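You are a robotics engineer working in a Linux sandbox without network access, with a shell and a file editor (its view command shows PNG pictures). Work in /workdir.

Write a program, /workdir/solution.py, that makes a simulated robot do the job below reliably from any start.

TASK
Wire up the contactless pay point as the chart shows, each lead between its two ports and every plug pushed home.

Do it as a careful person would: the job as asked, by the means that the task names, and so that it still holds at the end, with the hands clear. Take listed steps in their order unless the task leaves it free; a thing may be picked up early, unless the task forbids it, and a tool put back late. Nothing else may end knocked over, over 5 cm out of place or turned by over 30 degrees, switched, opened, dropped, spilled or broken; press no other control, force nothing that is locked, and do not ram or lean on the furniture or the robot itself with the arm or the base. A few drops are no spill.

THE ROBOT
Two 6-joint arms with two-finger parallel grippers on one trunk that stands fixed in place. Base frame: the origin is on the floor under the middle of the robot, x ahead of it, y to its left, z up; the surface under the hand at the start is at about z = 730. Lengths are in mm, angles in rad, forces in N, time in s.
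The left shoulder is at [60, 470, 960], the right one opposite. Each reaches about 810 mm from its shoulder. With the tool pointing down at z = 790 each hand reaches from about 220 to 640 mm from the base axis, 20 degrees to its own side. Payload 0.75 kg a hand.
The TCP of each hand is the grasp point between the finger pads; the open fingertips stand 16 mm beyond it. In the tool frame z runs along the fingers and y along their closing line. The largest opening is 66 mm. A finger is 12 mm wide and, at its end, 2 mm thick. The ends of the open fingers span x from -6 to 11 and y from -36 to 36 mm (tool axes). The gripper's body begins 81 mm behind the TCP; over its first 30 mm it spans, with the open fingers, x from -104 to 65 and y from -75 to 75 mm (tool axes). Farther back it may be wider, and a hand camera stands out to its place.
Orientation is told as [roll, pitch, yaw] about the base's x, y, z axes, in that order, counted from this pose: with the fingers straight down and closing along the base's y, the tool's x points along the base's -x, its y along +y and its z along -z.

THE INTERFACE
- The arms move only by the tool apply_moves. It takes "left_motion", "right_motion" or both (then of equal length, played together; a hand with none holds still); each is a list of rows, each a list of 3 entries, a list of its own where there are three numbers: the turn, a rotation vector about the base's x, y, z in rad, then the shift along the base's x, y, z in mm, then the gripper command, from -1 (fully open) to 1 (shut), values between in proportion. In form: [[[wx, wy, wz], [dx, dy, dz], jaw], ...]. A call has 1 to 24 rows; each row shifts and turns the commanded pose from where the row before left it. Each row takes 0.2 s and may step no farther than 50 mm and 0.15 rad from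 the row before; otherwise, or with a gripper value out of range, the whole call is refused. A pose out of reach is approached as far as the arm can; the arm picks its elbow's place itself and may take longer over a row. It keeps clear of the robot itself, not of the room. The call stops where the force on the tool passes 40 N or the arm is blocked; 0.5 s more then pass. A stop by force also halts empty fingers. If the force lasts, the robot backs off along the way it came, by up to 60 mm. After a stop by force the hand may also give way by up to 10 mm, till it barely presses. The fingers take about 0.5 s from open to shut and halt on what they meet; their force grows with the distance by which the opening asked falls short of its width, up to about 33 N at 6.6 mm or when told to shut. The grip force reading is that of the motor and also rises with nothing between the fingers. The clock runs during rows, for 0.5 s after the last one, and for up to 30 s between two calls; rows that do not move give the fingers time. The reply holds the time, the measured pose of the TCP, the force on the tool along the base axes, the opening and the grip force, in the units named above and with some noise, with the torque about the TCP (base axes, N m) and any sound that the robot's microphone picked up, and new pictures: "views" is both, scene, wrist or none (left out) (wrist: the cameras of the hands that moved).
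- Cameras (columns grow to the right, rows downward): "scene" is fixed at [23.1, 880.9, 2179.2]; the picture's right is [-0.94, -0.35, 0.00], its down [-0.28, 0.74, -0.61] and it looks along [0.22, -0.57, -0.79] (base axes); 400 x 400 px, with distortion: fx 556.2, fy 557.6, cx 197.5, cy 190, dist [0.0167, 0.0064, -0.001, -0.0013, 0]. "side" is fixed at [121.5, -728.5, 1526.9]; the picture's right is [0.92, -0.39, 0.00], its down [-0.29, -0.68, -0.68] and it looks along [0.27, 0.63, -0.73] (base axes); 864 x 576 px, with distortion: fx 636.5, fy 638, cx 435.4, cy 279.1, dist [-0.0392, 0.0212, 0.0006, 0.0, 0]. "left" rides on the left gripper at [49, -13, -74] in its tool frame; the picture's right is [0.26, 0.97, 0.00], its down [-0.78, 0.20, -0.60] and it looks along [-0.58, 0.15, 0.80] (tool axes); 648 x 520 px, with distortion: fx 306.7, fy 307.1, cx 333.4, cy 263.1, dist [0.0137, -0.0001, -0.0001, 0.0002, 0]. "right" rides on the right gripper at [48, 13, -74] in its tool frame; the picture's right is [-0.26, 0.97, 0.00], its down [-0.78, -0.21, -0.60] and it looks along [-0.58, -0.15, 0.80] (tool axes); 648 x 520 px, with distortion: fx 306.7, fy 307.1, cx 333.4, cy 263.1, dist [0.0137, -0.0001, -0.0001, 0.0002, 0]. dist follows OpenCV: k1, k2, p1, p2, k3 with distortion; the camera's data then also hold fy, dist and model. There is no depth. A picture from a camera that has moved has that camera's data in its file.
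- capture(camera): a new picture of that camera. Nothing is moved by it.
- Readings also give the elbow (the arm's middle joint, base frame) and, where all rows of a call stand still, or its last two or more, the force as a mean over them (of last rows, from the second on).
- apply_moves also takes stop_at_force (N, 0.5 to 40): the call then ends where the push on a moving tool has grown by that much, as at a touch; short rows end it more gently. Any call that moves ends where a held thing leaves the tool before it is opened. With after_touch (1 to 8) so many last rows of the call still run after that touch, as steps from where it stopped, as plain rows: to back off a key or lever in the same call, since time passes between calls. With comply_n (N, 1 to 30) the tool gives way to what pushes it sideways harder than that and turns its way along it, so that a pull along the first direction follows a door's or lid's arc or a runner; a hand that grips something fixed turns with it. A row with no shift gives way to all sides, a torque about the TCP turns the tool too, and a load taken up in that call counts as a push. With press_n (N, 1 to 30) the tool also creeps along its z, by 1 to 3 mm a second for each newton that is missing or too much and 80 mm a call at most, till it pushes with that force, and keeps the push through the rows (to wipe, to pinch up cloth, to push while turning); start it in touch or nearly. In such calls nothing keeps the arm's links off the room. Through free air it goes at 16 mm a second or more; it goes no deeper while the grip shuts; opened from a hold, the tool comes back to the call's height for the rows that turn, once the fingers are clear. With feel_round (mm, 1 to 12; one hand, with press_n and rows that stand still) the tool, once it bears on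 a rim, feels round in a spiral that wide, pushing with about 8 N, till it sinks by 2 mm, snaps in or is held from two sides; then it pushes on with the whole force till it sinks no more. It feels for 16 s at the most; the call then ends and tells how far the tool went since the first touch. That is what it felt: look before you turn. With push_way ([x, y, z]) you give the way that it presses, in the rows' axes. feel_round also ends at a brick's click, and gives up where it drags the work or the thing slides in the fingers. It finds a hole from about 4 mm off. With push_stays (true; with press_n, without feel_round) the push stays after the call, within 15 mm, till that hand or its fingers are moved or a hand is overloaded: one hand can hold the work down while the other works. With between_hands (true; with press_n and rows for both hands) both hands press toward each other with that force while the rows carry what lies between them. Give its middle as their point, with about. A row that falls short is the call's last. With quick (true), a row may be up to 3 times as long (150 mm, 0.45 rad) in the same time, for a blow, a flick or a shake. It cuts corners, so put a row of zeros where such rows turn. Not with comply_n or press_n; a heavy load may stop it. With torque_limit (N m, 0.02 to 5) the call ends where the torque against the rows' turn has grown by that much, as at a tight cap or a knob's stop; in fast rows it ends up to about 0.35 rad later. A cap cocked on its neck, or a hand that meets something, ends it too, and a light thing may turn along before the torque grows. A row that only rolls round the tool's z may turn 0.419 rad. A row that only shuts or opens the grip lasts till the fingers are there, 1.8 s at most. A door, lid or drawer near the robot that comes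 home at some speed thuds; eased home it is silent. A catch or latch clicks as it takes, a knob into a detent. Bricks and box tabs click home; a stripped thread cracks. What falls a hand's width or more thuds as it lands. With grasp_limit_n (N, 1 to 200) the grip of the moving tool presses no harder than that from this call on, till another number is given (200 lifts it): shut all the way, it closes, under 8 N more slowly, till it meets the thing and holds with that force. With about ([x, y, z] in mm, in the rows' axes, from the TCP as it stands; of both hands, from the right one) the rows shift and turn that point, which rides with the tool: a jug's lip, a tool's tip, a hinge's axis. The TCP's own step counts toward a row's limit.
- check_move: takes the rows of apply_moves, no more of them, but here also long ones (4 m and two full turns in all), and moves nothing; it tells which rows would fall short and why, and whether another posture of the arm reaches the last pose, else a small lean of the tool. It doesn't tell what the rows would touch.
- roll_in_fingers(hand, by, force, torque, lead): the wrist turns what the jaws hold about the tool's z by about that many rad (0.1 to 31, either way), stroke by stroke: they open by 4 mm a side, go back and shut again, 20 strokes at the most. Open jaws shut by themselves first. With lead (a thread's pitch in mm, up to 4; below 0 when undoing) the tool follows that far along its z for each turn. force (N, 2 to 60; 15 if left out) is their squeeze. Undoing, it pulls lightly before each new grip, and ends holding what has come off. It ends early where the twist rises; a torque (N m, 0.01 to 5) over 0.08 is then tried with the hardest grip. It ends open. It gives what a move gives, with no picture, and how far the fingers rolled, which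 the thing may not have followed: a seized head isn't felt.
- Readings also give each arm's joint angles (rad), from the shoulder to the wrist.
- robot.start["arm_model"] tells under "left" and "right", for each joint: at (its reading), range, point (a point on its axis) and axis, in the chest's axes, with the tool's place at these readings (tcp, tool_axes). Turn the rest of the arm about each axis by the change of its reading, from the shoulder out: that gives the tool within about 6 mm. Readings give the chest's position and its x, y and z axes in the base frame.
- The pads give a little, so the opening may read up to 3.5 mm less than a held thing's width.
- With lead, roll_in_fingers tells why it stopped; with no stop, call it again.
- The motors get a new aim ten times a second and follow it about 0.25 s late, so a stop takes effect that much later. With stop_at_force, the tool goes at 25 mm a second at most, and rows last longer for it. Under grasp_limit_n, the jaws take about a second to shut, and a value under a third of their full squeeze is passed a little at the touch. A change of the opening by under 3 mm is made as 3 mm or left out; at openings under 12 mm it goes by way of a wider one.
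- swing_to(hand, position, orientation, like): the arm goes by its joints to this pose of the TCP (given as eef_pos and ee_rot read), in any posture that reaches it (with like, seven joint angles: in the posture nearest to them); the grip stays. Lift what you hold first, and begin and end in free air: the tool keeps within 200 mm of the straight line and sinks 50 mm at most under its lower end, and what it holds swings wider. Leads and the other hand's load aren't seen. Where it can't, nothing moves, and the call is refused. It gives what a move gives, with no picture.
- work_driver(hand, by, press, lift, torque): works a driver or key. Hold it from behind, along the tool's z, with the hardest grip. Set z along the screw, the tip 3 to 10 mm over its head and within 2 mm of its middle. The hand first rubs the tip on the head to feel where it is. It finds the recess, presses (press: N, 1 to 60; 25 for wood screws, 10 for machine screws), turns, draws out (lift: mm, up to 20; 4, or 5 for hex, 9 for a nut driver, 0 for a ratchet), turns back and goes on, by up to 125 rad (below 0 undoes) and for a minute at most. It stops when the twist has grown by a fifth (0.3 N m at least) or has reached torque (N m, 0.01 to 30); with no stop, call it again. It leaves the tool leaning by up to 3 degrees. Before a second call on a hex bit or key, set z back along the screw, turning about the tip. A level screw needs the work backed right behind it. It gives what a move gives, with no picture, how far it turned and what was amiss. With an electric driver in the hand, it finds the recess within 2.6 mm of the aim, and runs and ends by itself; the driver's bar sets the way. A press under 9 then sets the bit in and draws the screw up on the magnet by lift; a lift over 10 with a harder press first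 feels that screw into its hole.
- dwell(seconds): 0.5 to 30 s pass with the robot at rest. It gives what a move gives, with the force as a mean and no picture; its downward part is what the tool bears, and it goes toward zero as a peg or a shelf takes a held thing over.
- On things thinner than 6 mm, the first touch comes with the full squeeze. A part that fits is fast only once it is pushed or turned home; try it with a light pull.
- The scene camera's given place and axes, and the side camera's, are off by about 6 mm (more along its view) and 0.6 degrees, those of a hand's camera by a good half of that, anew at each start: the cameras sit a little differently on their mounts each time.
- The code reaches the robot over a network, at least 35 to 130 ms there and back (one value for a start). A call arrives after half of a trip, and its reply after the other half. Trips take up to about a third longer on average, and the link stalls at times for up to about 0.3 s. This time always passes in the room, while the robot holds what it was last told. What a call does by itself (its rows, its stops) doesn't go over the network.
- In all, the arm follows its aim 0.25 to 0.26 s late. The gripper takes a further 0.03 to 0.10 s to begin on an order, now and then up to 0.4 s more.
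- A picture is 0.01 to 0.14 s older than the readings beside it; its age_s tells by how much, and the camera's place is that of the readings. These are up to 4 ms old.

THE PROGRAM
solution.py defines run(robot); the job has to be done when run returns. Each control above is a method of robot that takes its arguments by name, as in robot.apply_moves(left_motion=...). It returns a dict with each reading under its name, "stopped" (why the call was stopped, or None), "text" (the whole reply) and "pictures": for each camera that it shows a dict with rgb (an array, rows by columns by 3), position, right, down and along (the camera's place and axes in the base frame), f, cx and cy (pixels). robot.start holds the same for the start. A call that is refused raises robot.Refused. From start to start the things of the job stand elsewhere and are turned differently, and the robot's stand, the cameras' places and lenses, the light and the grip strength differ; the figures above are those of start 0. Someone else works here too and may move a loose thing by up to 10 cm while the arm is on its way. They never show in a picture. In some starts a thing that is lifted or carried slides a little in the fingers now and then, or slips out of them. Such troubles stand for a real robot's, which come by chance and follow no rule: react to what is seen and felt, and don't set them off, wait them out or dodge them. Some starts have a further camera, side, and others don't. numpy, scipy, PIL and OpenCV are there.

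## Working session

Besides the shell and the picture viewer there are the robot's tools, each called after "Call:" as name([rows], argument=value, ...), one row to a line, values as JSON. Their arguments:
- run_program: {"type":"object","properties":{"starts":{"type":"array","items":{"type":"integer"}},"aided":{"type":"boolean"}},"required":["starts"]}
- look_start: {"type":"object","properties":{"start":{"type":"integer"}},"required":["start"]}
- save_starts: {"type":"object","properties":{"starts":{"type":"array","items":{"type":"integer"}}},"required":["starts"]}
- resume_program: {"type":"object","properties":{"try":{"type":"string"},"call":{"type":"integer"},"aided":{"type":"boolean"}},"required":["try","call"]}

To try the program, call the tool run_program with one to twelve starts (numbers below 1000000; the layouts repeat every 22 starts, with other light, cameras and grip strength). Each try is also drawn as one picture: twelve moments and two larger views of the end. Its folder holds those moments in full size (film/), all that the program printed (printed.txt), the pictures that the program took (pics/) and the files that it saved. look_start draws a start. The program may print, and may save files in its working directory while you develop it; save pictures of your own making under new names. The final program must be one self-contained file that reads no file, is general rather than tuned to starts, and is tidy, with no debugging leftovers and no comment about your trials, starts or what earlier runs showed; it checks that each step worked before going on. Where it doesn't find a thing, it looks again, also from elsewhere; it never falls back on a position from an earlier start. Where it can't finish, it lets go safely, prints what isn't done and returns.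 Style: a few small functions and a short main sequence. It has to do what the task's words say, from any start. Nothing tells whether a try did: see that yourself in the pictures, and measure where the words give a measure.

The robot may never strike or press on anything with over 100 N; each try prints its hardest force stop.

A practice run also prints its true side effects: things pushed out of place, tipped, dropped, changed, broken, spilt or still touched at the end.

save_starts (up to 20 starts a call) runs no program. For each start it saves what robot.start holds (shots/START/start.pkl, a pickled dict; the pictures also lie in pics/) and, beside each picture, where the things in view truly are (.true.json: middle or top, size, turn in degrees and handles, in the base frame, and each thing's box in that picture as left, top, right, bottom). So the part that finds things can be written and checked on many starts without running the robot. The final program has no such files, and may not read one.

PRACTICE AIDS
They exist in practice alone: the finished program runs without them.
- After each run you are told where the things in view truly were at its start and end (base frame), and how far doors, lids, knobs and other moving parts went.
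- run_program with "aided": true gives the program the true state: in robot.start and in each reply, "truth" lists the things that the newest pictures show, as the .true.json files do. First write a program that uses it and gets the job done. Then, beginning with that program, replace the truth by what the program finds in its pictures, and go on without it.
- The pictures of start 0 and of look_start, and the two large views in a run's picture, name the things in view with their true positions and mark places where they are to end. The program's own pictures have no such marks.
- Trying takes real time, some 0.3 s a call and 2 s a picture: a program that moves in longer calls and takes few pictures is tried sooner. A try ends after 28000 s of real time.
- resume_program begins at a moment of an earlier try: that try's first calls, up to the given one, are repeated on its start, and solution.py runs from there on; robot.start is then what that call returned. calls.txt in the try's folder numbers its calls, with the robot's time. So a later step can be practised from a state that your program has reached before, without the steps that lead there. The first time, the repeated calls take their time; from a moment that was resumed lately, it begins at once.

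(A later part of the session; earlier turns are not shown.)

Call:
run_program(starts=[110,111,112,113,114,115,116,117,118,119,120])

```text
start 110: the program ran to its end; ended at 518 s after 397 calls; force stops 0; side effects: none; picture: runs/026_start110/film.png
truly, at the start (base frame, mm): green lead middle [362.0, 215.0, 732.0]; green plug middle [491.0, 208.0, 734.0], turned -120.0 degrees; green plug middle [435.0, 106.0, 735.0], turned -120.0 degrees; grey lead middle [316.0, 12.0, 732.0]; grey plug middle [445.0, 28.0, 735.0], turned -109.0 degrees; grey plug middle [408.0, -81.0, 735.0], turned -109.0 degrees; yellow lead middle [324.0, -211.0, 733.0]; yellow plug middle [428.0, -131.0, 736.0], turned -79.0 degrees; yellow plug middle [451.0, -245.0, 736.0], turned -79.0 degrees; red lead middle [317.0, -386.0, 733.0]; red plug middle [444.0, -354.0, 736.0], turned -102.0 degrees; red plug middle [419.0, -468.0, 736.0], turned -102.0 degrees
truly, at the end (base frame, mm): green lead middle [423.0, 102.0, 749.0]; green plug middle [523.0, 230.0, 766.0], turned -90.0 degrees; green plug middle [524.0, -30.0, 766.0], turned -90.0 degrees; grey lead middle [412.0, 11.0, 747.0]; grey plug middle [524.0, 90.0, 765.0], turned -90.0 degrees; grey plug middle [524.0, -80.0, 766.0], turned -90.0 degrees; yellow lead middle [411.0, -212.0, 746.0]; yellow plug middle [526.0, -130.0, 766.0], turned -89.0 degrees; yellow plug middle [526.0, -290.0, 766.0], turned -90.0 degrees; red lead middle [419.0, -299.0, 748.0]; red plug middle [525.0, -180.0, 766.0], turned -89.0 degrees; red plug middle [525.0, -415.0, 766.0], turned -90.0 degrees; column middle [405.0, -585.0, 743.0], turned -90.0 degrees; bell foot middle [490.0, -625.0, 738.0], turned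 -90.0 degrees; sea disc middle [400.0, -665.0, 736.0], turned -90.0 degrees

start 111: the program ran to its end; ended at 546 s after 401 calls; force stops 0; side effects: none; picture: runs/026_start111/film.png
truly, at the start (base frame, mm): green lead middle [311.0, 129.0, 732.0]; green plug middle [424.0, 191.0, 734.0], turned -88.0 degrees; green plug middle [429.0, 75.0, 735.0], turned -88.0 degrees; grey lead middle [257.0, -81.0, 732.0]; grey plug middle [357.0, 3.0, 735.0], turned -76.0 degrees; grey plug middle [384.0, -109.0, 735.0], turned -76.0 degrees; yellow lead middle [350.0, -120.0, 734.0]; yellow plug middle [482.0, -116.0, 736.0], turned -115.0 degrees; yellow plug middle [434.0, -222.0, 736.0], turned -115.0 degrees; red lead middle [325.0, -403.0, 733.0]; red plug middle [388.0, -288.0, 736.0], turned -55.0 degrees; red plug middle [455.0, -384.0, 736.0], turned -55.0 degrees; column middle [405.0, -535.0, 743.0], turned -90.0 degrees; bell foot middle [490.0, -575.0, 738.0], turned -90.0 degrees
truly, at the end (base frame, mm): green lead middle [424.0, 150.0, 747.0]; green plug middle [523.0, 280.0, 766.0], turned -90.0 degrees; green plug middle [524.0, 20.0, 766.0], turned -90.0 degrees; grey lead middle [422.0, 25.0, 747.0]; grey plug middle [524.0, 140.0, 766.0], turned -90.0 degrees; grey plug middle [524.0, -31.0, 765.0], turned -88.0 degrees; yellow lead middle [415.0, -148.0, 745.0]; yellow plug middle [526.0, -80.0, 766.0], turned -90.0 degrees; yellow plug middle [526.0, -240.0, 766.0], turned -90.0 degrees; red lead middle [419.0, -248.0, 747.0]; red plug middle [525.0, -130.0, 766.0], turned -89.0 degrees; red plug middle [525.0, -365.0, 766.0], turned -90.0 degrees; column middle [405.0, -535.0, 743.0], turned -90.0 degrees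; bell foot middle [490.0, -575.0, 738.0], turned -90.0 degrees; sea disc middle [400.0, -615.0, 736.0], turned -90.0 degrees; boat hull middle [310.0, -672.0, 743.0], turned -90.0 degrees

start 112: the program ran to its end; ended at 503 s after 375 calls; force stops 0; side effects: none; picture: runs/026_start112/film.png
truly, at the start (base frame, mm): green lead middle [312.0, 405.0, 732.0]; green plug middle [438.0, 435.0, 734.0], turned -103.0 degrees; green plug middle [413.0, 322.0, 735.0], turned -103.0 degrees; grey lead middle [285.0, -7.0, 733.0]; grey plug middle [384.0, 78.0, 735.0], turned -76.0 degrees; grey plug middle [412.0, -34.0, 735.0], turned -76.0 degrees; yellow lead middle [361.0, -36.0, 733.0]; yellow plug middle [484.0, 12.0, 736.0], turned -95.0 degrees; yellow plug middle [474.0, -104.0, 736.0], turned -95.0 degrees; red lead middle [329.0, -266.0, 733.0]; red plug middle [445.0, -208.0, 736.0], turned -90.0 degrees; red plug middle [446.0, -324.0, 736.0], turned -90.0 degrees
truly, at the end (base frame, mm): green lead middle [423.0, 250.0, 750.0]; green plug middle [523.0, 380.0, 766.0], turned -90.0 degrees; green plug middle [524.0, 120.0, 766.0], turned -90.0 degrees; grey lead middle [412.0, 158.0, 746.0]; grey plug middle [524.0, 240.0, 766.0], turned -90.0 degrees; grey plug middle [524.0, 70.0, 766.0], turned -90.0 degrees; yellow lead middle [412.0, -61.0, 746.0]; yellow plug middle [526.0, 20.0, 766.0], turned -90.0 degrees; yellow plug middle [526.0, -140.0, 766.0], turned -90.0 degrees; red lead middle [419.0, -148.0, 748.0]; red plug middle [525.0, -30.0, 766.0], turned -89.0 degrees; red plug middle [525.0, -265.0, 766.0], turned -90.0 degrees; column middle [405.0, -435.0, 743.0], turned -90.0 degrees; sea disc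 middle [400.0, -515.0, 736.0], turned -90.0 degrees; bell foot middle [490.0, -475.0, 738.0], turned -90.0 degrees; boat hull middle [310.0, -572.0, 743.0], turned -90.0 degrees

start 113: the program ran to its end; ended at 657 s after 491 calls; force stops 2, the hardest at 40 N; side effects: none; picture: runs/026_start113/film.png
truly, at the start (base frame, mm): green lead middle [365.0, 186.0, 732.0]; green plug middle [462.0, 271.0, 734.0], turned -75.0 degrees; green plug middle [492.0, 159.0, 735.0], turned -75.0 degrees; grey lead middle [325.0, 25.0, 732.0]; grey plug middle [455.0, 44.0, 735.0], turned -108.0 degrees; grey plug middle [418.0, -66.0, 735.0], turned -108.0 degrees; yellow lead middle [318.0, -204.0, 733.0]; yellow plug middle [442.0, -158.0, 736.0], turned -96.0 degrees; yellow plug middle [430.0, -273.0, 736.0], turned -96.0 degrees; red lead middle [289.0, -384.0, 733.0]; red plug middle [405.0, -325.0, 736.0], turned -89.0 degrees; red plug middle [406.0, -441.0, 736.0], turned -89.0 degrees; column middle [405.0, -585.0, 743.0], turned -90.0 degrees
truly, at the end (base frame, mm): green lead middle [423.0, 100.0, 750.0]; green plug middle [523.0, 230.0, 766.0], turned -89.0 degrees; green plug middle [524.0, -30.0, 766.0], turned -90.0 degrees; grey lead middle [412.0, 11.0, 745.0]; grey plug middle [524.0, 90.0, 766.0], turned -90.0 degrees; grey plug middle [524.0, -80.0, 765.0], turned -90.0 degrees; yellow lead middle [411.0, -212.0, 747.0]; yellow plug middle [526.0, -130.0, 766.0], turned -90.0 degrees; yellow plug middle [526.0, -290.0, 766.0], turned -90.0 degrees; red lead middle [419.0, -298.0, 748.0]; red plug middle [525.0, -180.0, 766.0], turned -90.0 degrees; red plug middle [525.0, -415.0, 766.0], turned -90.0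 degrees; column middle [405.0, -585.0, 743.0], turned -90.0 degrees; bell foot middle [490.0, -625.0, 738.0], turned -90.0 degrees; sea disc middle [400.0, -665.0, 736.0], turned -90.0 degrees

start 114: the program ran to its end; ended at 601 s after 432 calls; force stops 0; side effects: none; picture: runs/026_start114/film.png
truly, at the start (base frame, mm): green lead middle [266.0, 55.0, 732.0]; green plug middle [352.0, 153.0, 734.0], turned -68.0 degrees; green plug middle [395.0, 45.0, 735.0], turned -68.0 degrees; grey lead middle [306.0, 8.0, 734.0]; grey plug middle [405.0, 93.0, 735.0], turned -76.0 degrees; grey plug middle [433.0, -19.0, 735.0], turned -75.0 degrees; yellow lead middle [299.0, -138.0, 733.0]; yellow plug middle [429.0, -120.0, 736.0], turned -108.0 degrees; yellow plug middle [394.0, -230.0, 736.0], turned -108.0 degrees; red lead middle [276.0, -265.0, 734.0]; red plug middle [370.0, -178.0, 736.0], turned -76.0 degrees; red plug middle [411.0, -301.0, 736.0], turned -83.0 degrees
truly, at the end (base frame, mm): green lead middle [424.0, 102.0, 746.0]; green plug middle [523.0, 230.0, 766.0], turned -89.0 degrees; green plug middle [524.0, -30.0, 766.0], turned -90.0 degrees; grey lead middle [412.0, 5.0, 747.0]; grey plug middle [524.0, 90.0, 766.0], turned -90.0 degrees; grey plug middle [524.0, -80.0, 766.0], turned -90.0 degrees; yellow lead middle [412.0, -212.0, 745.0]; yellow plug middle [526.0, -130.0, 766.0], turned -89.0 degrees; yellow plug middle [526.0, -290.0, 766.0], turned -90.0 degrees; red lead middle [419.0, -298.0, 748.0]; red plug middle [525.0, -180.0, 766.0], turned -90.0 degrees; red plug middle [525.0, -415.0, 766.0], turned -90.0 degrees; column middle [405.0, -585.0, 743.0], turned -90.0 degrees; bell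 foot middle [490.0, -625.0, 738.0], turned -90.0 degrees; sea disc middle [400.0, -665.0, 736.0], turned -90.0 degrees

start 115: the program ran to its end; ended at 605 s after 449 calls; force stops 0; side effects: none; picture: runs/026_start115/film.png
truly, at the start (base frame, mm): green lead middle [290.0, 242.0, 732.0]; green plug middle [344.0, 360.0, 734.0], turned -52.0 degrees; green plug middle [417.0, 269.0, 735.0], turned -51.0 degrees; grey lead middle [265.0, 98.0, 732.0]; grey plug middle [387.0, 156.0, 735.0], turned -89.0 degrees; grey plug middle [377.0, 42.0, 735.0], turned -93.0 degrees; yellow lead middle [269.0, -46.0, 733.0]; yellow plug middle [396.0, -8.0, 736.0], turned -99.0 degrees; yellow plug middle [377.0, -122.0, 736.0], turned -99.0 degrees; red lead middle [263.0, -341.0, 733.0]; red plug middle [354.0, -247.0, 736.0], turned -70.0 degrees; red plug middle [393.0, -356.0, 736.0], turned -70.0 degrees
truly, at the end (base frame, mm): green lead middle [373.0, 199.0, 750.0]; green plug middle [473.0, 329.0, 766.0], turned -89.0 degrees; green plug middle [474.0, 70.0, 766.0], turned -91.0 degrees; grey lead middle [363.0, 112.0, 746.0]; grey plug middle [474.0, 190.0, 765.0], turned -90.0 degrees; grey plug middle [474.0, 20.0, 766.0], turned -90.0 degrees; yellow lead middle [362.0, -112.0, 746.0]; yellow plug middle [476.0, -30.0, 766.0], turned -90.0 degrees; yellow plug middle [476.0, -190.0, 766.0], turned -90.0 degrees; red lead middle [369.0, -198.0, 748.0]; red plug middle [475.0, -80.0, 766.0], turned -90.0 degrees; red plug middle [475.0, -315.0, 766.0], turned -90.0 degrees; column middle [355.0, -485.0, 743.0], turned -90.0 degrees; bell foot middle [440.0, -525.0, 738.0], turned -90.0 degrees; sea disc middle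 [350.0, -565.0, 736.0], turned -90.0 degrees; boat hull middle [260.0, -622.0, 743.0], turned -90.0 degrees

start 116: the program ran to its end; ended at 539 s after 389 calls; force stops 1, the hardest at 40 N; side effects: none; picture: runs/026_start116/film.png
truly, at the start (base frame, mm): green lead middle [317.0, 379.0, 732.0]; green plug middle [446.0, 384.0, 734.0], turned -114.0 degrees; green plug middle [399.0, 278.0, 735.0], turned -114.0 degrees; grey lead middle [323.0, 178.0, 732.0]; grey plug middle [446.0, 220.0, 735.0], turned -98.0 degrees; grey plug middle [431.0, 105.0, 735.0], turned -98.0 degrees; yellow lead middle [282.0, 86.0, 734.0]; yellow plug middle [396.0, 153.0, 736.0], turned -86.0 degrees; yellow plug middle [404.0, 37.0, 736.0], turned -85.0 degrees; red lead middle [350.0, -252.0, 733.0]; red plug middle [465.0, -190.0, 736.0], turned -88.0 degrees; red plug middle [469.0, -306.0, 736.0], turned -88.0 degrees; column middle [405.0, -435.0, 743.0], turned -90.0 degrees
truly, at the end (base frame, mm): green lead middle [423.0, 250.0, 750.0]; green plug middle [523.0, 380.0, 766.0], turned -89.0 degrees; green plug middle [524.0, 120.0, 766.0], turned -90.0 degrees; grey lead middle [412.0, 157.0, 746.0]; grey plug middle [524.0, 240.0, 766.0], turned -90.0 degrees; grey plug middle [524.0, 70.0, 766.0], turned -91.0 degrees; yellow lead middle [412.0, -61.0, 746.0]; yellow plug middle [526.0, 20.0, 766.0], turned -90.0 degrees; yellow plug middle [526.0, -140.0, 766.0], turned -90.0 degrees; red lead middle [419.0, -148.0, 748.0]; red plug middle [525.0, -30.0, 766.0], turned -89.0 degrees; red plug middle [525.0, -265.0, 766.0], turned -90.0 degrees; column middle [405.0, -435.0, 743.0], turned -90.0 degrees; sea disc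 middle [400.0, -515.0, 736.0], turned -90.0 degrees; bell foot middle [490.0, -475.0, 738.0], turned -90.0 degrees; boat hull middle [310.0, -572.0, 743.0], turned -90.0 degrees

start 117: the program ran to its end; ended at 673 s after 493 calls; force stops 5, the hardest at 41 N; side effects: none; picture: runs/026_start117/film.png
truly, at the start (base frame, mm): green lead middle [299.0, 365.0, 732.0]; green plug middle [416.0, 420.0, 734.0], turned -92.0 degrees; green plug middle [414.0, 304.0, 735.0], turned -92.0 degrees; grey lead middle [295.0, -19.0, 732.0]; grey plug middle [375.0, 87.0, 735.0], turned -62.0 degrees; grey plug middle [424.0, -18.0, 735.0], turned -67.0 degrees; yellow lead middle [294.0, -33.0, 734.0]; yellow plug middle [403.0, 40.0, 736.0], turned -81.0 degrees; yellow plug middle [421.0, -75.0, 736.0], turned -83.0 degrees; red lead middle [304.0, -317.0, 733.0]; red plug middle [371.0, -205.0, 736.0], turned -57.0 degrees; red plug middle [434.0, -303.0, 736.0], turned -57.0 degrees; wiring chart middle [742.0, 40.0, 903.0], turned -92.0 degrees; column middle [355.0, -435.0, 743.0], turned -90.0 degrees
truly, at the end (base frame, mm): green lead middle [373.0, 249.0, 749.0]; green plug middle [473.0, 379.0, 766.0], turned -88.0 degrees; green plug middle [474.0, 120.0, 766.0], turned -90.0 degrees; grey lead middle [363.0, 149.0, 745.0]; grey plug middle [474.0, 240.0, 766.0], turned -90.0 degrees; grey plug middle [474.0, 70.0, 766.0], turned -90.0 degrees; yellow lead middle [361.0, -62.0, 746.0]; yellow plug middle [475.0, 20.0, 766.0], turned -89.0 degrees; yellow plug middle [476.0, -140.0, 766.0], turned -91.0 degrees; red lead middle [369.0, -148.0, 748.0]; red plug middle [475.0, -30.0, 766.0], turned -90.0 degrees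; red plug middle [475.0, -265.0, 766.0], turned -90.0 degrees; column middle [355.0, -435.0, 743.0], turned -90.0 degrees; bell foot middle [440.0, -475.0, 738.0], turned -90.0 degrees; sea disc middle [350.0, -515.0, 736.0], turned -90.0 degrees; boat hull middle [260.0, -572.0, 743.0], turned -90.0 degrees

start 118: the program ran to its end; ended at 485 s after 372 calls; force stops 0; side effects: none; picture: runs/026_start118/film.png
truly, at the start (base frame, mm): green lead middle [270.0, 146.0, 732.0]; green plug middle [357.0, 242.0, 734.0], turned -69.0 degrees; green plug middle [400.0, 134.0, 735.0], turned -69.0 degrees; grey lead middle [255.0, 19.0, 736.0]; grey plug middle [314.0, 139.0, 735.0], turned -51.0 degrees; grey plug middle [379.0, 44.0, 735.0], turned -51.0 degrees; yellow lead middle [273.0, -54.0, 733.0]; yellow plug middle [404.0, -38.0, 736.0], turned -109.0 degrees; yellow plug middle [366.0, -149.0, 737.0], turned -108.0 degrees; red lead middle [323.0, -185.0, 733.0]; red plug middle [442.0, -132.0, 736.0], turned -93.0 degrees; red plug middle [438.0, -248.0, 736.0], turned -92.0 degrees
truly, at the end (base frame, mm): green lead middle [374.0, 201.0, 747.0]; green plug middle [473.0, 330.0, 766.0], turned -90.0 degrees; green plug middle [474.0, 70.0, 766.0], turned -91.0 degrees; grey lead middle [362.0, 107.0, 747.0]; grey plug middle [474.0, 190.0, 766.0], turned -90.0 degrees; grey plug middle [474.0, 20.0, 766.0], turned -90.0 degrees; yellow lead middle [361.0, -109.0, 746.0]; yellow plug middle [476.0, -30.0, 766.0], turned -89.0 degrees; yellow plug middle [476.0, -190.0, 766.0], turned -90.0 degrees; red lead middle [370.0, -199.0, 746.0]; red plug middle [475.0, -80.0, 766.0], turned -89.0 degrees; red plug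 middle [475.0, -315.0, 766.0], turned -90.0 degrees; column middle [355.0, -485.0, 743.0], turned -90.0 degrees; bell foot middle [440.0, -525.0, 738.0], turned -90.0 degrees; sea disc middle [350.0, -565.0, 736.0], turned -90.0 degrees; round tier middle [440.0, -630.0, 739.0], turned -90.0 degrees

start 119: the program ran to its end; ended at 498 s after 360 calls; force stops 0; side effects: none; picture: runs/026_start119/film.png
truly, at the start (base frame, mm): green lead middle [303.0, 236.0, 732.0]; green plug middle [416.0, 300.0, 734.0], turned -87.0 degrees; green plug middle [423.0, 184.0, 735.0], turned -87.0 degrees; grey lead middle [361.0, -30.0, 732.0]; grey plug middle [429.0, 83.0, 735.0], turned -58.0 degrees; grey plug middle [489.0, -16.0, 735.0], turned -56.0 degrees; yellow lead middle [340.0, -136.0, 734.0]; yellow plug middle [464.0, -87.0, 737.0], turned -85.0 degrees; yellow plug middle [454.0, -184.0, 736.0], turned -88.0 degrees; red lead middle [323.0, -275.0, 733.0]; red plug middle [453.0, -263.0, 736.0], turned -110.0 degrees; red plug middle [410.0, -370.0, 736.0], turned -112.0 degrees
truly, at the end (base frame, mm): green lead middle [423.0, 148.0, 750.0]; green plug middle [523.0, 279.0, 766.0], turned -88.0 degrees; green plug middle [524.0, 21.0, 766.0], turned -91.0 degrees; grey lead middle [412.0, 61.0, 746.0]; grey plug middle [524.0, 140.0, 766.0], turned -90.0 degrees; grey plug middle [524.0, -30.0, 766.0], turned -90.0 degrees; yellow lead middle [412.0, -160.0, 746.0]; yellow plug middle [526.0, -80.0, 766.0], turned -90.0 degrees; yellow plug middle [526.0, -240.0, 766.0], turned -90.0 degrees; red lead middle [419.0, -248.0, 748.0]; red plug middle [525.0, -130.0, 766.0], turned -89.0 degrees; red plug middle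 [525.0, -365.0, 766.0], turned -90.0 degrees; column middle [405.0, -535.0, 743.0], turned -90.0 degrees; bell foot middle [490.0, -575.0, 738.0], turned -90.0 degrees; sea disc middle [400.0, -615.0, 736.0], turned -90.0 degrees; boat hull middle [310.0, -672.0, 743.0], turned -90.0 degrees

start 120: the program ran to its end; ended at 581 s after 438 calls; force stops 1, the hardest at 40 N; side effects: none; picture: runs/026_start120/film.png
truly, at the start (base frame, mm): green lead middle [315.0, 104.0, 732.0]; green plug middle [401.0, 200.0, 734.0], turned -69.0 degrees; green plug middle [445.0, 92.0, 735.0], turned -69.0 degrees; grey lead middle [266.0, -71.0, 733.0]; grey plug middle [375.0, 0.0, 735.0], turned -85.0 degrees; grey plug middle [387.0, -117.0, 735.0], turned -82.0 degrees; yellow lead middle [366.0, -135.0, 733.0]; yellow plug middle [475.0, -60.0, 736.0], turned -82.0 degrees; yellow plug middle [492.0, -175.0, 736.0], turned -82.0 degrees; red lead middle [331.0, -329.0, 733.0]; red plug middle [454.0, -283.0, 736.0], turned -96.0 degrees; red plug middle [442.0, -399.0, 736.0], turned -96.0 degrees
truly, at the end (base frame, mm): green lead middle [425.0, 150.0, 748.0]; green plug middle [523.0, 280.0, 766.0], turned -90.0 degrees; green plug middle [524.0, 20.0, 767.0], turned -90.0 degrees; grey lead middle [412.0, 57.0, 747.0]; grey plug middle [524.0, 140.0, 766.0], turned -90.0 degrees; grey plug middle [524.0, -30.0, 766.0], turned -90.0 degrees; yellow lead middle [412.0, -162.0, 746.0]; yellow plug middle [526.0, -80.0, 766.0], turned -90.0 degrees; yellow plug middle [526.0, -240.0, 766.0], turned -90.0 degrees; red lead middle [419.0, -248.0, 748.0]; red plug middle [525.0, -130.0, 766.0], turned -90.0 degrees; red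 plug middle [525.0, -365.0, 766.0], turned -90.0 degrees; column middle [405.0, -535.0, 743.0], turned -90.0 degrees; bell foot middle [490.0, -575.0, 738.0], turned -90.0 degrees; sea disc middle [400.0, -615.0, 736.0], turned -90.0 degrees; boat hull middle [310.0, -672.0, 743.0], turned -90.0 degrees
```

View /workdir/runs/026_start117/film.png

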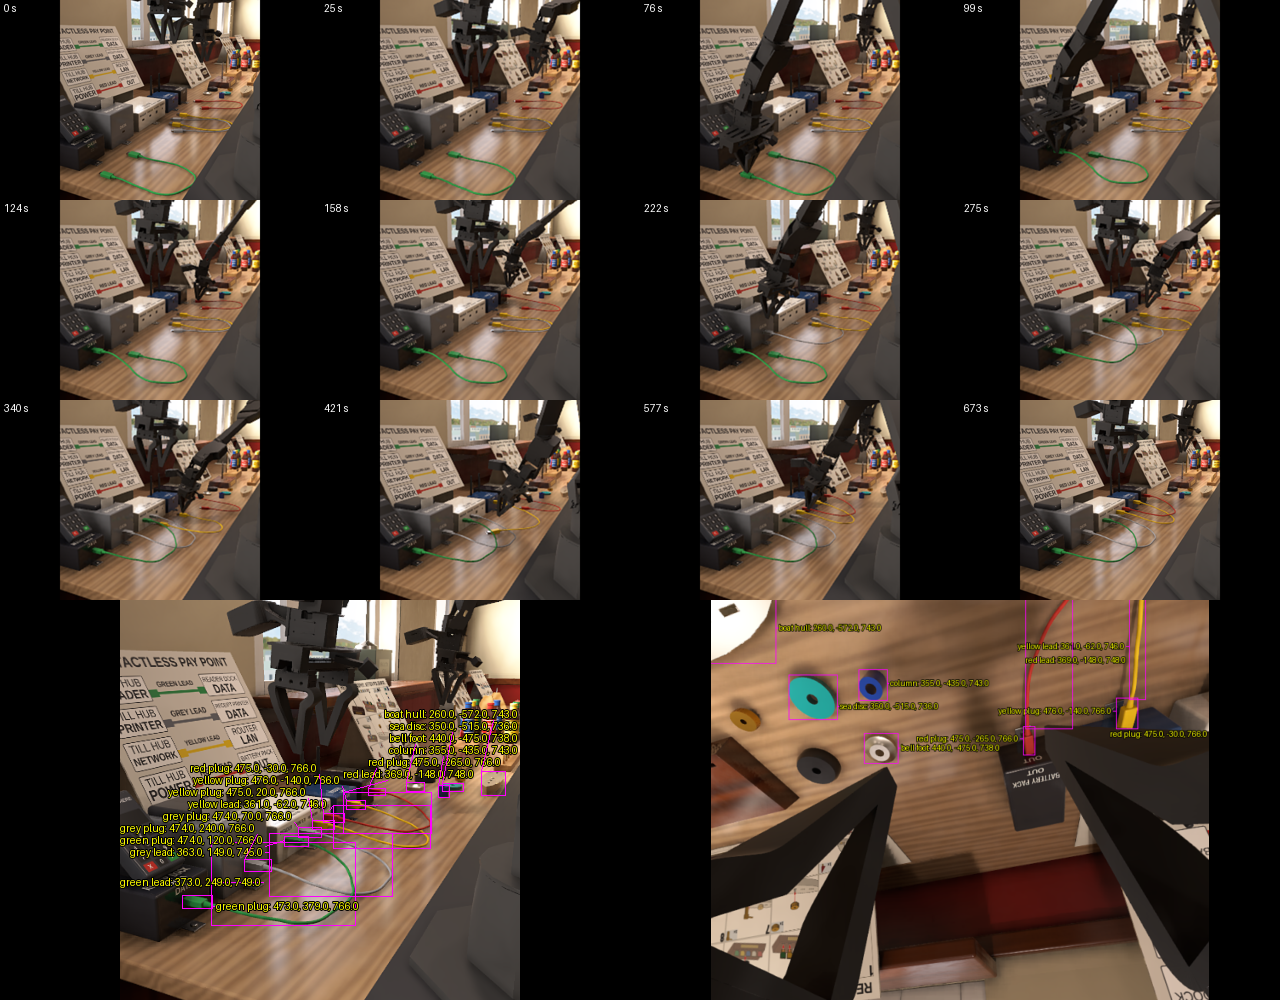

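```bash
cd /workdir; for d in runs/026_*; do echo "$d: $(cat $d/printed.txt | head -3)"; done; ls runs/026_start117; grep -n -i "force\|stopped" runs/026_start117/calls.txt | head -20; mkdir -p bak/026; cp src/*.py solution.py bak/026/
```

```text
runs/026_start110: 
runs/026_start111: 
runs/026_start112: 
runs/026_start113: 
runs/026_start114: 
runs/026_start115: 
runs/026_start116: 
runs/026_start117: 
runs/026_start118: 
runs/026_start119: 
runs/026_start120: 
calls.txt
film
film.png
pics
printed.txt
solution.py
```

Call:
run_program(starts=[121,122,123,124,125,126,127,128,129,130,131])

```text
start 121: the program ran to its end; ended at 520 s after 396 calls; force stops 0; side effects: none; picture: runs/027_start121/film.png
truly, at the start (base frame, mm): green lead middle [258.0, 166.0, 732.0]; green plug middle [336.0, 269.0, 734.0], turned -64.0 degrees; green plug middle [388.0, 165.0, 735.0], turned -64.0 degrees; grey lead middle [312.0, 28.0, 732.0]; grey plug middle [427.0, 90.0, 735.0], turned -88.0 degrees; grey plug middle [431.0, -26.0, 735.0], turned -88.0 degrees; yellow lead middle [333.0, -116.0, 733.0]; yellow plug middle [454.0, -62.0, 736.0], turned -92.0 degrees; yellow plug middle [450.0, -178.0, 736.0], turned -92.0 degrees; red lead middle [333.0, -343.0, 733.0]; red plug middle [455.0, -299.0, 736.0], turned -96.0 degrees; red plug middle [443.0, -414.0, 736.0], turned -96.0 degrees
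truly, at the end (base frame, mm): green lead middle [423.0, 149.0, 749.0]; green plug middle [523.0, 280.0, 766.0], turned -89.0 degrees; green plug middle [524.0, 21.0, 765.0], turned -91.0 degrees; grey lead middle [412.0, 61.0, 746.0]; grey plug middle [524.0, 140.0, 765.0], turned -90.0 degrees; grey plug middle [524.0, -30.0, 766.0], turned -90.0 degrees; yellow lead middle [411.0, -162.0, 746.0]; yellow plug middle [526.0, -80.0, 766.0], turned -89.0 degrees; yellow plug middle [526.0, -240.0, 766.0], turned -90.0 degrees; red lead middle [419.0, -248.0, 749.0]; red plug middle [525.0, -130.0, 766.0], turned -90.0 degrees; red plug middle [525.0, -365.0, 766.0], turned -90.0 degrees; column middle [405.0, -535.0, 743.0], turned -90.0 degrees; bell foot middle [490.0, -575.0, 738.0], turned -90.0 degrees; sea disc middle [400.0, -615.0, 736.0], turned -90.0 degrees; boat hull middle [310.0, -672.0, 743.0], turned -90.0 degrees

start 122: the program ran to its end; ended at 653 s after 461 calls; force stops 2, the hardest at 40 N; side effects: none; picture: runs/027_start122/film.png
truly, at the start (base frame, mm): green lead middle [363.0, 155.0, 732.0]; green plug middle [492.0, 139.0, 734.0], turned -124.0 degrees; green plug middle [428.0, 42.0, 735.0], turned -124.0 degrees; grey lead middle [348.0, -143.0, 734.0]; grey plug middle [444.0, -57.0, 735.0], turned -75.0 degrees; grey plug middle [477.0, -168.0, 735.0], turned -78.0 degrees; yellow lead middle [354.0, -158.0, 733.0]; yellow plug middle [474.0, -103.0, 736.0], turned -92.0 degrees; yellow plug middle [471.0, -219.0, 736.0], turned -92.0 degrees; red lead middle [349.0, -435.0, 733.0]; red plug middle [459.0, -366.0, 736.0], turned -84.0 degrees; red plug middle [471.0, -481.0, 736.0], turned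 -84.0 degrees
truly, at the end (base frame, mm): green lead middle [424.0, 103.0, 747.0]; green plug middle [523.0, 230.0, 766.0], turned -90.0 degrees; green plug middle [524.0, -30.0, 767.0], turned -89.0 degrees; grey lead middle [412.0, 7.0, 748.0]; grey plug middle [524.0, 90.0, 766.0], turned -90.0 degrees; grey plug middle [524.0, -79.0, 767.0], turned -90.0 degrees; yellow lead middle [411.0, -213.0, 747.0]; yellow plug middle [526.0, -130.0, 766.0], turned -88.0 degrees; yellow plug middle [526.0, -290.0, 766.0], turned -90.0 degrees; red lead middle [419.0, -298.0, 748.0]; red plug middle [525.0, -180.0, 766.0], turned -89.0 degrees; red plug middle [525.0, -415.0, 766.0], turned -90.0 degrees; column middle [405.0, -585.0, 743.0], turned -90.0 degrees; bell foot middle [490.0, -625.0, 738.0], turned -90.0 degrees; sea disc middle [400.0, -665.0, 736.0], turned -90.0 degrees

start 123: the program ran to its end; ended at 548 s after 398 calls; force stops 1, the hardest at 40 N; side effects: none; picture: runs/027_start123/film.png
truly, at the start (base frame, mm): green lead middle [274.0, 339.0, 732.0]; green plug middle [378.0, 417.0, 734.0], turned -80.0 degrees; green plug middle [399.0, 303.0, 735.0], turned -80.0 degrees; grey lead middle [355.0, 134.0, 732.0]; grey plug middle [427.0, 241.0, 735.0], turned -59.0 degrees; grey plug middle [486.0, 144.0, 735.0], turned -64.0 degrees; yellow lead middle [364.0, -13.0, 733.0]; yellow plug middle [470.0, 71.0, 736.0], turned -71.0 degrees; yellow plug middle [487.0, -37.0, 736.0], turned -80.0 degrees; red lead middle [350.0, -183.0, 733.0]; red plug middle [456.0, -108.0, 736.0], turned -81.0 degrees; red plug middle [474.0, -222.0, 736.0], turned -81.0 degrees; column middle [405.0, -435.0, 743.0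], turned -90.0 degrees
truly, at the end (base frame, mm): green lead middle [423.0, 250.0, 750.0]; green plug middle [523.0, 380.0, 766.0], turned -90.0 degrees; green plug middle [524.0, 120.0, 766.0], turned -90.0 degrees; grey lead middle [412.0, 162.0, 747.0]; grey plug middle [524.0, 240.0, 766.0], turned -90.0 degrees; grey plug middle [524.0, 71.0, 767.0], turned -91.0 degrees; yellow lead middle [411.0, -59.0, 747.0]; yellow plug middle [526.0, 20.0, 766.0], turned -89.0 degrees; yellow plug middle [527.0, -140.0, 766.0], turned -90.0 degrees; red lead middle [420.0, -148.0, 746.0]; red plug middle [525.0, -30.0, 766.0], turned -90.0 degrees; red plug middle [525.0, -265.0, 766.0], turned -90.0 degrees; column middle [405.0, -435.0, 743.0], turned -90.0 degrees; sea disc middle [400.0, -515.0, 736.0], turned -90.0 degrees; bell foot middle [490.0, -475.0, 738.0], turned -90.0 degrees; boat hull middle [310.0, -572.0, 743.0], turned -90.0 degrees

start 124: the program ran to its end; ended at 738 s after 538 calls; force stops 1, the hardest at 40 N; side effects: none; picture: runs/027_start124/film.png
truly, at the start (base frame, mm): green lead middle [309.0, 116.0, 733.0]; green plug middle [378.0, 224.0, 734.0], turned -59.0 degrees; green plug middle [439.0, 126.0, 735.0], turned -60.0 degrees; grey lead middle [295.0, 53.0, 734.0]; grey plug middle [425.0, 55.0, 736.0], turned -114.0 degrees; grey plug middle [376.0, -50.0, 736.0], turned -117.0 degrees; yellow lead middle [340.0, -86.0, 733.0]; yellow plug middle [468.0, -55.0, 736.0], turned -104.0 degrees; yellow plug middle [443.0, -169.0, 736.0], turned -103.0 degrees; red lead middle [304.0, -335.0, 733.0]; red plug middle [433.0, -318.0, 736.0], turned -109.0 degrees; red plug middle [395.0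, -428.0, 736.0], turned -109.0 degrees
truly, at the end (base frame, mm): green lead middle [433.0, 85.0, 749.0]; green plug middle [523.0, 230.0, 766.0], turned -89.0 degrees; green plug middle [524.0, -30.0, 766.0], turned -89.0 degrees; grey lead middle [442.0, -32.0, 745.0]; grey plug middle [524.0, 90.0, 766.0], turned -90.0 degrees; grey plug middle [524.0, -80.0, 765.0], turned -88.0 degrees; yellow lead middle [414.0, -200.0, 745.0]; yellow plug middle [527.0, -130.0, 766.0], turned -90.0 degrees; yellow plug middle [527.0, -290.0, 766.0], turned -90.0 degrees; red lead middle [420.0, -298.0, 747.0]; red plug middle [525.0, -180.0, 766.0], turned -90.0 degrees; red plug middle [525.0, -415.0, 766.0], turned -90.0 degrees; column middle [405.0, -585.0, 743.0], turned -90.0 degrees; bell foot middle [490.0, -625.0, 738.0], turned -90.0 degrees; sea disc middle [400.0, -665.0, 736.0], turned -90.0 degrees

start 125: the program ran to its end; ended at 685 s after 495 calls; force stops 1, the hardest at 40 N; side effects: none; picture: runs/027_start125/film.png
truly, at the start (base frame, mm): green lead middle [330.0, 417.0, 732.0]; green plug middle [459.0, 406.0, 734.0], turned -121.0 degrees; green plug middle [399.0, 306.0, 735.0], turned -121.0 degrees; grey lead middle [355.0, 149.0, 732.0]; grey plug middle [440.0, 248.0, 735.0], turned -67.0 degrees; grey plug middle [485.0, 141.0, 735.0], turned -67.0 degrees; yellow lead middle [337.0, 7.0, 733.0]; yellow plug middle [459.0, 59.0, 736.0], turned -93.0 degrees; yellow plug middle [452.0, -57.0, 736.0], turned -93.0 degrees; red lead middle [252.0, -232.0, 732.0]; red plug middle [331.0, -128.0, 736.0], turned -64.0 degrees; red plug middle [383.0, -232.0, 736.0], turned -64.0 degrees
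truly, at the end (base frame, mm): green lead middle [423.0, 250.0, 749.0]; green plug middle [523.0, 380.0, 766.0], turned -89.0 degrees; green plug middle [524.0, 120.0, 766.0], turned -90.0 degrees; grey lead middle [412.0, 157.0, 748.0]; grey plug middle [524.0, 240.0, 766.0], turned -90.0 degrees; grey plug middle [524.0, 70.0, 767.0], turned -90.0 degrees; yellow lead middle [412.0, -61.0, 746.0]; yellow plug middle [526.0, 20.0, 766.0], turned -90.0 degrees; yellow plug middle [527.0, -140.0, 766.0], turned -90.0 degrees; red lead middle [419.0, -147.0, 748.0]; red plug middle [525.0, -30.0, 767.0], turned -90.0 degrees; red plug middle [525.0, -265.0, 766.0], turned -90.0 degrees; column middle [405.0, -435.0, 743.0], turned -90.0 degrees; sea disc middle [400.0, -515.0, 736.0], turned -90.0 degrees; bell foot middle [490.0, -475.0, 738.0], turned -90.0 degrees; boat hull middle [310.0, -572.0, 743.0], turned -90.0 degrees

start 126: the program ran to its end; ended at 830 s after 579 calls; force stops 2, the hardest at 40 N; side effects: none; picture: runs/027_start126/film.png
truly, at the start (base frame, mm): green lead middle [264.0, 363.0, 732.0]; green plug middle [381.0, 417.0, 734.0], turned -92.0 degrees; green plug middle [379.0, 301.0, 735.0], turned -92.0 degrees; grey lead middle [330.0, -3.0, 732.0]; grey plug middle [417.0, 88.0, 735.0], turned -71.0 degrees; grey plug middle [463.0, -17.0, 735.0], turned -74.0 degrees; yellow lead middle [350.0, -21.0, 734.0]; yellow plug middle [472.0, 29.0, 736.0], turned -92.0 degrees; yellow plug middle [465.0, -86.0, 736.0], turned -95.0 degrees; red lead middle [317.0, -150.0, 734.0]; red plug middle [442.0, -147.0, 736.0], turned -116.0 degrees; red plug middle [403.0, -256.0, 736.0], turned -120.0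 degrees
truly, at the end (base frame, mm): green lead middle [424.0, 249.0, 746.0]; green plug middle [523.0, 380.0, 765.0], turned -90.0 degrees; green plug middle [524.0, 120.0, 766.0], turned -90.0 degrees; grey lead middle [423.0, 124.0, 746.0]; grey plug middle [524.0, 240.0, 766.0], turned -90.0 degrees; grey plug middle [524.0, 69.0, 766.0], turned -86.0 degrees; yellow lead middle [414.0, -46.0, 745.0]; yellow plug middle [526.0, 20.0, 766.0], turned -91.0 degrees; yellow plug middle [526.0, -140.0, 766.0], turned -91.0 degrees; red lead middle [420.0, -148.0, 747.0]; red plug middle [525.0, -30.0, 766.0], turned -90.0 degrees; red plug middle [525.0, -265.0, 766.0], turned -90.0 degrees; column middle [405.0, -435.0, 743.0], turned -90.0 degrees; sea disc middle [400.0, -515.0, 736.0], turned -90.0 degrees; bell foot middle [490.0, -475.0, 738.0], turned -90.0 degrees; boat hull middle [310.0, -572.0, 743.0], turned -90.0 degrees

start 127: the program ran to its end; ended at 518 s after 371 calls; force stops 0; side effects: none; picture: runs/027_start127/film.png
truly, at the start (base frame, mm): green lead middle [251.0, 228.0, 732.0]; green plug middle [329.0, 331.0, 734.0], turned -64.0 degrees; green plug middle [381.0, 227.0, 735.0], turned -64.0 degrees; grey lead middle [274.0, -53.0, 733.0]; grey plug middle [364.0, 46.0, 735.0], turned -71.0 degrees; grey plug middle [401.0, -65.0, 735.0], turned -68.0 degrees; yellow lead middle [314.0, -90.0, 733.0]; yellow plug middle [420.0, -13.0, 736.0], turned -80.0 degrees; yellow plug middle [441.0, -127.0, 736.0], turned -79.0 degrees; red lead middle [250.0, -310.0, 733.0]; red plug middle [363.0, -243.0, 736.0], turned -86.0 degrees; red plug middle [371.0, -359.0, 736.0], turned -86.0 degrees;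 wiring chart middle [747.0, 72.0, 903.0], turned -94.0 degrees; column middle [355.0, -485.0, 743.0], turned -90.0 degrees
truly, at the end (base frame, mm): green lead middle [374.0, 200.0, 750.0]; green plug middle [473.0, 330.0, 766.0], turned -90.0 degrees; green plug middle [474.0, 70.0, 766.0], turned -90.0 degrees; grey lead middle [362.0, 108.0, 746.0]; grey plug middle [474.0, 190.0, 766.0], turned -90.0 degrees; grey plug middle [474.0, 20.0, 766.0], turned -90.0 degrees; yellow lead middle [361.0, -112.0, 746.0]; yellow plug middle [476.0, -30.0, 766.0], turned -90.0 degrees; yellow plug middle [476.0, -190.0, 766.0], turned -90.0 degrees; red lead middle [369.0, -198.0, 748.0]; red plug middle [475.0, -80.0, 766.0], turned -89.0 degrees; red plug middle [474.0, -315.0, 766.0], turned -91.0 degrees; column middle [355.0, -485.0, 743.0], turned -90.0 degrees; bell foot middle [440.0, -525.0, 738.0], turned -90.0 degrees; sea disc middle [350.0, -565.0, 736.0], turned -90.0 degrees; boat hull middle [260.0, -622.0, 743.0], turned -90.0 degrees

start 128: the program ran to its end; ended at 526 s after 383 calls; force stops 0; side effects: none; picture: runs/027_start128/film.png
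truly, at the start (base frame, mm): green lead middle [289.0, 376.0, 732.0]; green plug middle [419.0, 381.0, 734.0], turned -114.0 degrees; green plug middle [372.0, 275.0, 735.0], turned -114.0 degrees; grey lead middle [282.0, 163.0, 732.0]; grey plug middle [412.0, 171.0, 735.0], turned -113.0 degrees; grey plug middle [367.0, 64.0, 735.0], turned -113.0 degrees; yellow lead middle [282.0, -92.0, 733.0]; yellow plug middle [381.0, -4.0, 736.0], turned -75.0 degrees; yellow plug middle [412.0, -116.0, 736.0], turned -75.0 degrees; red lead middle [287.0, -274.0, 733.0]; red plug middle [379.0, -181.0, 736.0], turned -71.0 degrees; red plug middle [417.0, -291.0, 736.0], turned -71.0 degrees; wiring chart middle [766.0, 15.0, 903.0], turned -90.0 degrees
truly, at the end (base frame, mm): green lead middle [374.0, 200.0, 750.0]; green plug middle [473.0, 330.0, 766.0], turned -90.0 degrees; green plug middle [474.0, 70.0, 766.0], turned -90.0 degrees; grey lead middle [362.0, 106.0, 746.0]; grey plug middle [474.0, 190.0, 766.0], turned -90.0 degrees; grey plug middle [474.0, 20.0, 766.0], turned -90.0 degrees; yellow lead middle [361.0, -111.0, 746.0]; yellow plug middle [476.0, -30.0, 766.0], turned -89.0 degrees; yellow plug middle [476.0, -190.0, 766.0], turned -90.0 degrees; red lead middle [369.0, -200.0, 746.0]; red plug middle [474.0, -81.0, 765.0], turned -88.0 degrees; red plug middle [475.0, -315.0, 766.0], turned -90.0 degrees; column middle [355.0, -485.0, 743.0], turned -90.0 degrees; bell foot middle [440.0, -525.0, 738.0], turned -90.0 degrees; sea disc middle [350.0, -565.0, 736.0], turned -90.0 degrees; boat hull middle [260.0, -622.0, 743.0], turned -90.0 degrees

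start 129: the program ran to its end; ended at 533 s after 393 calls; force stops 1, the hardest at 40 N; side effects: none; picture: runs/027_start129/film.png
truly, at the start (base frame, mm): green lead middle [322.0, 284.0, 732.0]; green plug middle [382.0, 399.0, 734.0], turned -55.0 degrees; green plug middle [450.0, 305.0, 735.0], turned -55.0 degrees; grey lead middle [272.0, 90.0, 733.0]; grey plug middle [407.0, 121.0, 735.0], turned -102.0 degrees; grey plug middle [363.0, 0.0, 735.0], turned -104.0 degrees; yellow lead middle [319.0, -19.0, 733.0]; yellow plug middle [407.0, 74.0, 736.0], turned -75.0 degrees; yellow plug middle [455.0, -35.0, 736.0], turned -71.0 degrees; red lead middle [340.0, -252.0, 733.0]; red plug middle [438.0, -166.0, 736.0], turned -75.0 degrees; red plug middle [468.0, -278.0, 736.0], turned -75.0 degrees
truly, at the end (base frame, mm): green lead middle [423.0, 249.0, 749.0]; green plug middle [523.0, 379.0, 766.0], turned -87.0 degrees; green plug middle [524.0, 120.0, 766.0], turned -91.0 degrees; grey lead middle [412.0, 153.0, 746.0]; grey plug middle [524.0, 240.0, 765.0], turned -90.0 degrees; grey plug middle [524.0, 70.0, 766.0], turned -91.0 degrees; yellow lead middle [412.0, -60.0, 746.0]; yellow plug middle [526.0, 20.0, 766.0], turned -91.0 degrees; yellow plug middle [526.0, -140.0, 766.0], turned -90.0 degrees; red lead middle [419.0, -148.0, 748.0]; red plug middle [525.0, -30.0, 766.0], turned -90.0 degrees; red plug middle [525.0, -265.0, 766.0], turned -90.0 degrees; column middle [405.0, -435.0, 743.0], turned -90.0 degrees; sea disc middle [400.0, -515.0, 736.0], turned -90.0 degrees; bell foot middle [490.0, -475.0, 738.0], turned -90.0 degrees; boat hull middle [310.0, -572.0, 743.0], turned -90.0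 degrees

start 130: the program ran to its end; ended at 649 s after 467 calls; force stops 1, the hardest at 40 N; side effects: none; picture: runs/027_start130/film.png
truly, at the start (base frame, mm): green lead middle [326.0, 210.0, 732.0]; green plug middle [428.0, 290.0, 734.0], turned -79.0 degrees; green plug middle [452.0, 176.0, 735.0], turned -79.0 degrees; grey lead middle [312.0, 73.0, 732.0]; grey plug middle [443.0, 73.0, 735.0], turned -116.0 degrees; grey plug middle [391.0, -31.0, 735.0], turned -116.0 degrees; yellow lead middle [312.0, -102.0, 733.0]; yellow plug middle [444.0, -104.0, 736.0], turned -117.0 degrees; yellow plug middle [392.0, -207.0, 736.0], turned -117.0 degrees; red lead middle [307.0, -366.0, 733.0]; red plug middle [426.0, -312.0, 736.0], turned -92.0 degrees; red plug middle [421.0, -428.0, 736.0], turned -92.0 degrees; column middle [405.0, -585.0, 743.0], turned -90.0 degrees; bell foot middle [490.0, -625.0, 738.0], turned -90.0 degrees; sea disc middle [400.0, -665.0, 736.0], turned -90.0 degrees
truly, at the end (base frame, mm): green lead middle [423.0, 101.0, 749.0]; green plug middle [523.0, 229.0, 766.0], turned -88.0 degrees; green plug middle [524.0, -30.0, 766.0], turned -90.0 degrees; grey lead middle [412.0, 6.0, 746.0]; grey plug middle [524.0, 90.0, 766.0], turned -89.0 degrees; grey plug middle [524.0, -80.0, 766.0], turned -90.0 degrees; yellow lead middle [412.0, -211.0, 746.0]; yellow plug middle [526.0, -130.0, 766.0], turned -90.0 degrees; yellow plug middle [526.0, -290.0, 766.0], turned -90.0 degrees; red lead middle [419.0, -298.0, 748.0]; red plug middle [525.0, -180.0, 765.0], turned -90.0 degrees; red plug middle [525.0, -415.0, 766.0], turned -90.0 degrees; column middle [405.0, -585.0, 743.0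], turned -90.0 degrees; bell foot middle [490.0, -625.0, 738.0], turned -90.0 degrees; sea disc middle [400.0, -665.0, 736.0], turned -90.0 degrees

start 131: the program ran to its end; ended at 570 s after 415 calls; force stops 0; side effects: none; picture: runs/027_start131/film.png
truly, at the start (base frame, mm): green lead middle [251.0, 224.0, 732.0]; green plug middle [356.0, 300.0, 734.0], turned -81.0 degrees; green plug middle [376.0, 186.0, 735.0], turned -81.0 degrees; grey lead middle [341.0, 47.0, 732.0]; grey plug middle [436.0, 137.0, 735.0], turned -73.0 degrees; grey plug middle [469.0, 25.0, 735.0], turned -73.0 degrees; yellow lead middle [333.0, -90.0, 733.0]; yellow plug middle [460.0, -53.0, 736.0], turned -100.0 degrees; yellow plug middle [441.0, -167.0, 736.0], turned -100.0 degrees; red lead middle [373.0, -355.0, 733.0]; red plug middle [493.0, -304.0, 736.0], turned -93.0 degrees; red plug middle [487.0, -420.0, 736.0], turned -93.0 degrees
truly, at the end (base frame, mm): green lead middle [423.0, 149.0, 750.0]; green plug middle [523.0, 279.0, 766.0], turned -87.0 degrees; green plug middle [524.0, 20.0, 766.0], turned -90.0 degrees; grey lead middle [412.0, 56.0, 746.0]; grey plug middle [524.0, 140.0, 766.0], turned -89.0 degrees; grey plug middle [524.0, -30.0, 766.0], turned -90.0 degrees; yellow lead middle [412.0, -162.0, 746.0]; yellow plug middle [526.0, -80.0, 766.0], turned -90.0 degrees; yellow plug middle [526.0, -240.0, 766.0], turned -90.0 degrees; red lead middle [419.0, -248.0, 749.0]; red plug middle [525.0, -130.0, 766.0], turned -90.0 degrees; red plug middle [525.0, -365.0, 766.0], turned -90.0 degrees; column middle [405.0, -535.0, 743.0], turned -90.0 degrees; bell foot middle [490.0, -575.0, 738.0], turned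 -90.0 degrees; sea disc middle [400.0, -615.0, 736.0], turned -90.0 degrees; boat hull middle [310.0, -672.0, 743.0], turned -90.0 degrees
```

```bash
cd /workdir; for d in runs/027_*; do echo "$d: $(cat $d/printed.txt | head -3)"; done; sed -n 1,12p runs/026_start117/calls.txt | cut -c1-400; wc runs/026_start117/calls.txt; ls runs/026_start117/pics | head; ls runs/026_start117/pics | wc -l; df -h /workdir | tail -1
```

```text
runs/027_start121: 
runs/027_start122: 
runs/027_start123: 
runs/027_start124: 
runs/027_start125: 
runs/027_start126: 
runs/027_start127: 
runs/027_start128: 
runs/027_start129: 
runs/027_start130: 
runs/027_start131: 
1 1.8 s apply_moves
2 4.4 s apply_moves
3 6.7 s apply_moves
4 6.8 s capture
5 10.2 s apply_moves
6 10.3 s capture
7 12.4 s apply_moves
8 12.4 s capture
9 14.5 s apply_moves
10 14.6 s capture
11 16.6 s apply_moves
12 16.6 s capture
  493  1972 11270 runs/026_start117/calls.txt
000_left.json
000_left.png
000_right.json
000_right.png
000_scene.json
000_scene.png
000_side.json
000_side.png
005_right.json
005_right.png
200
/dev/vda        252G  9.6G   72G  12% /
```

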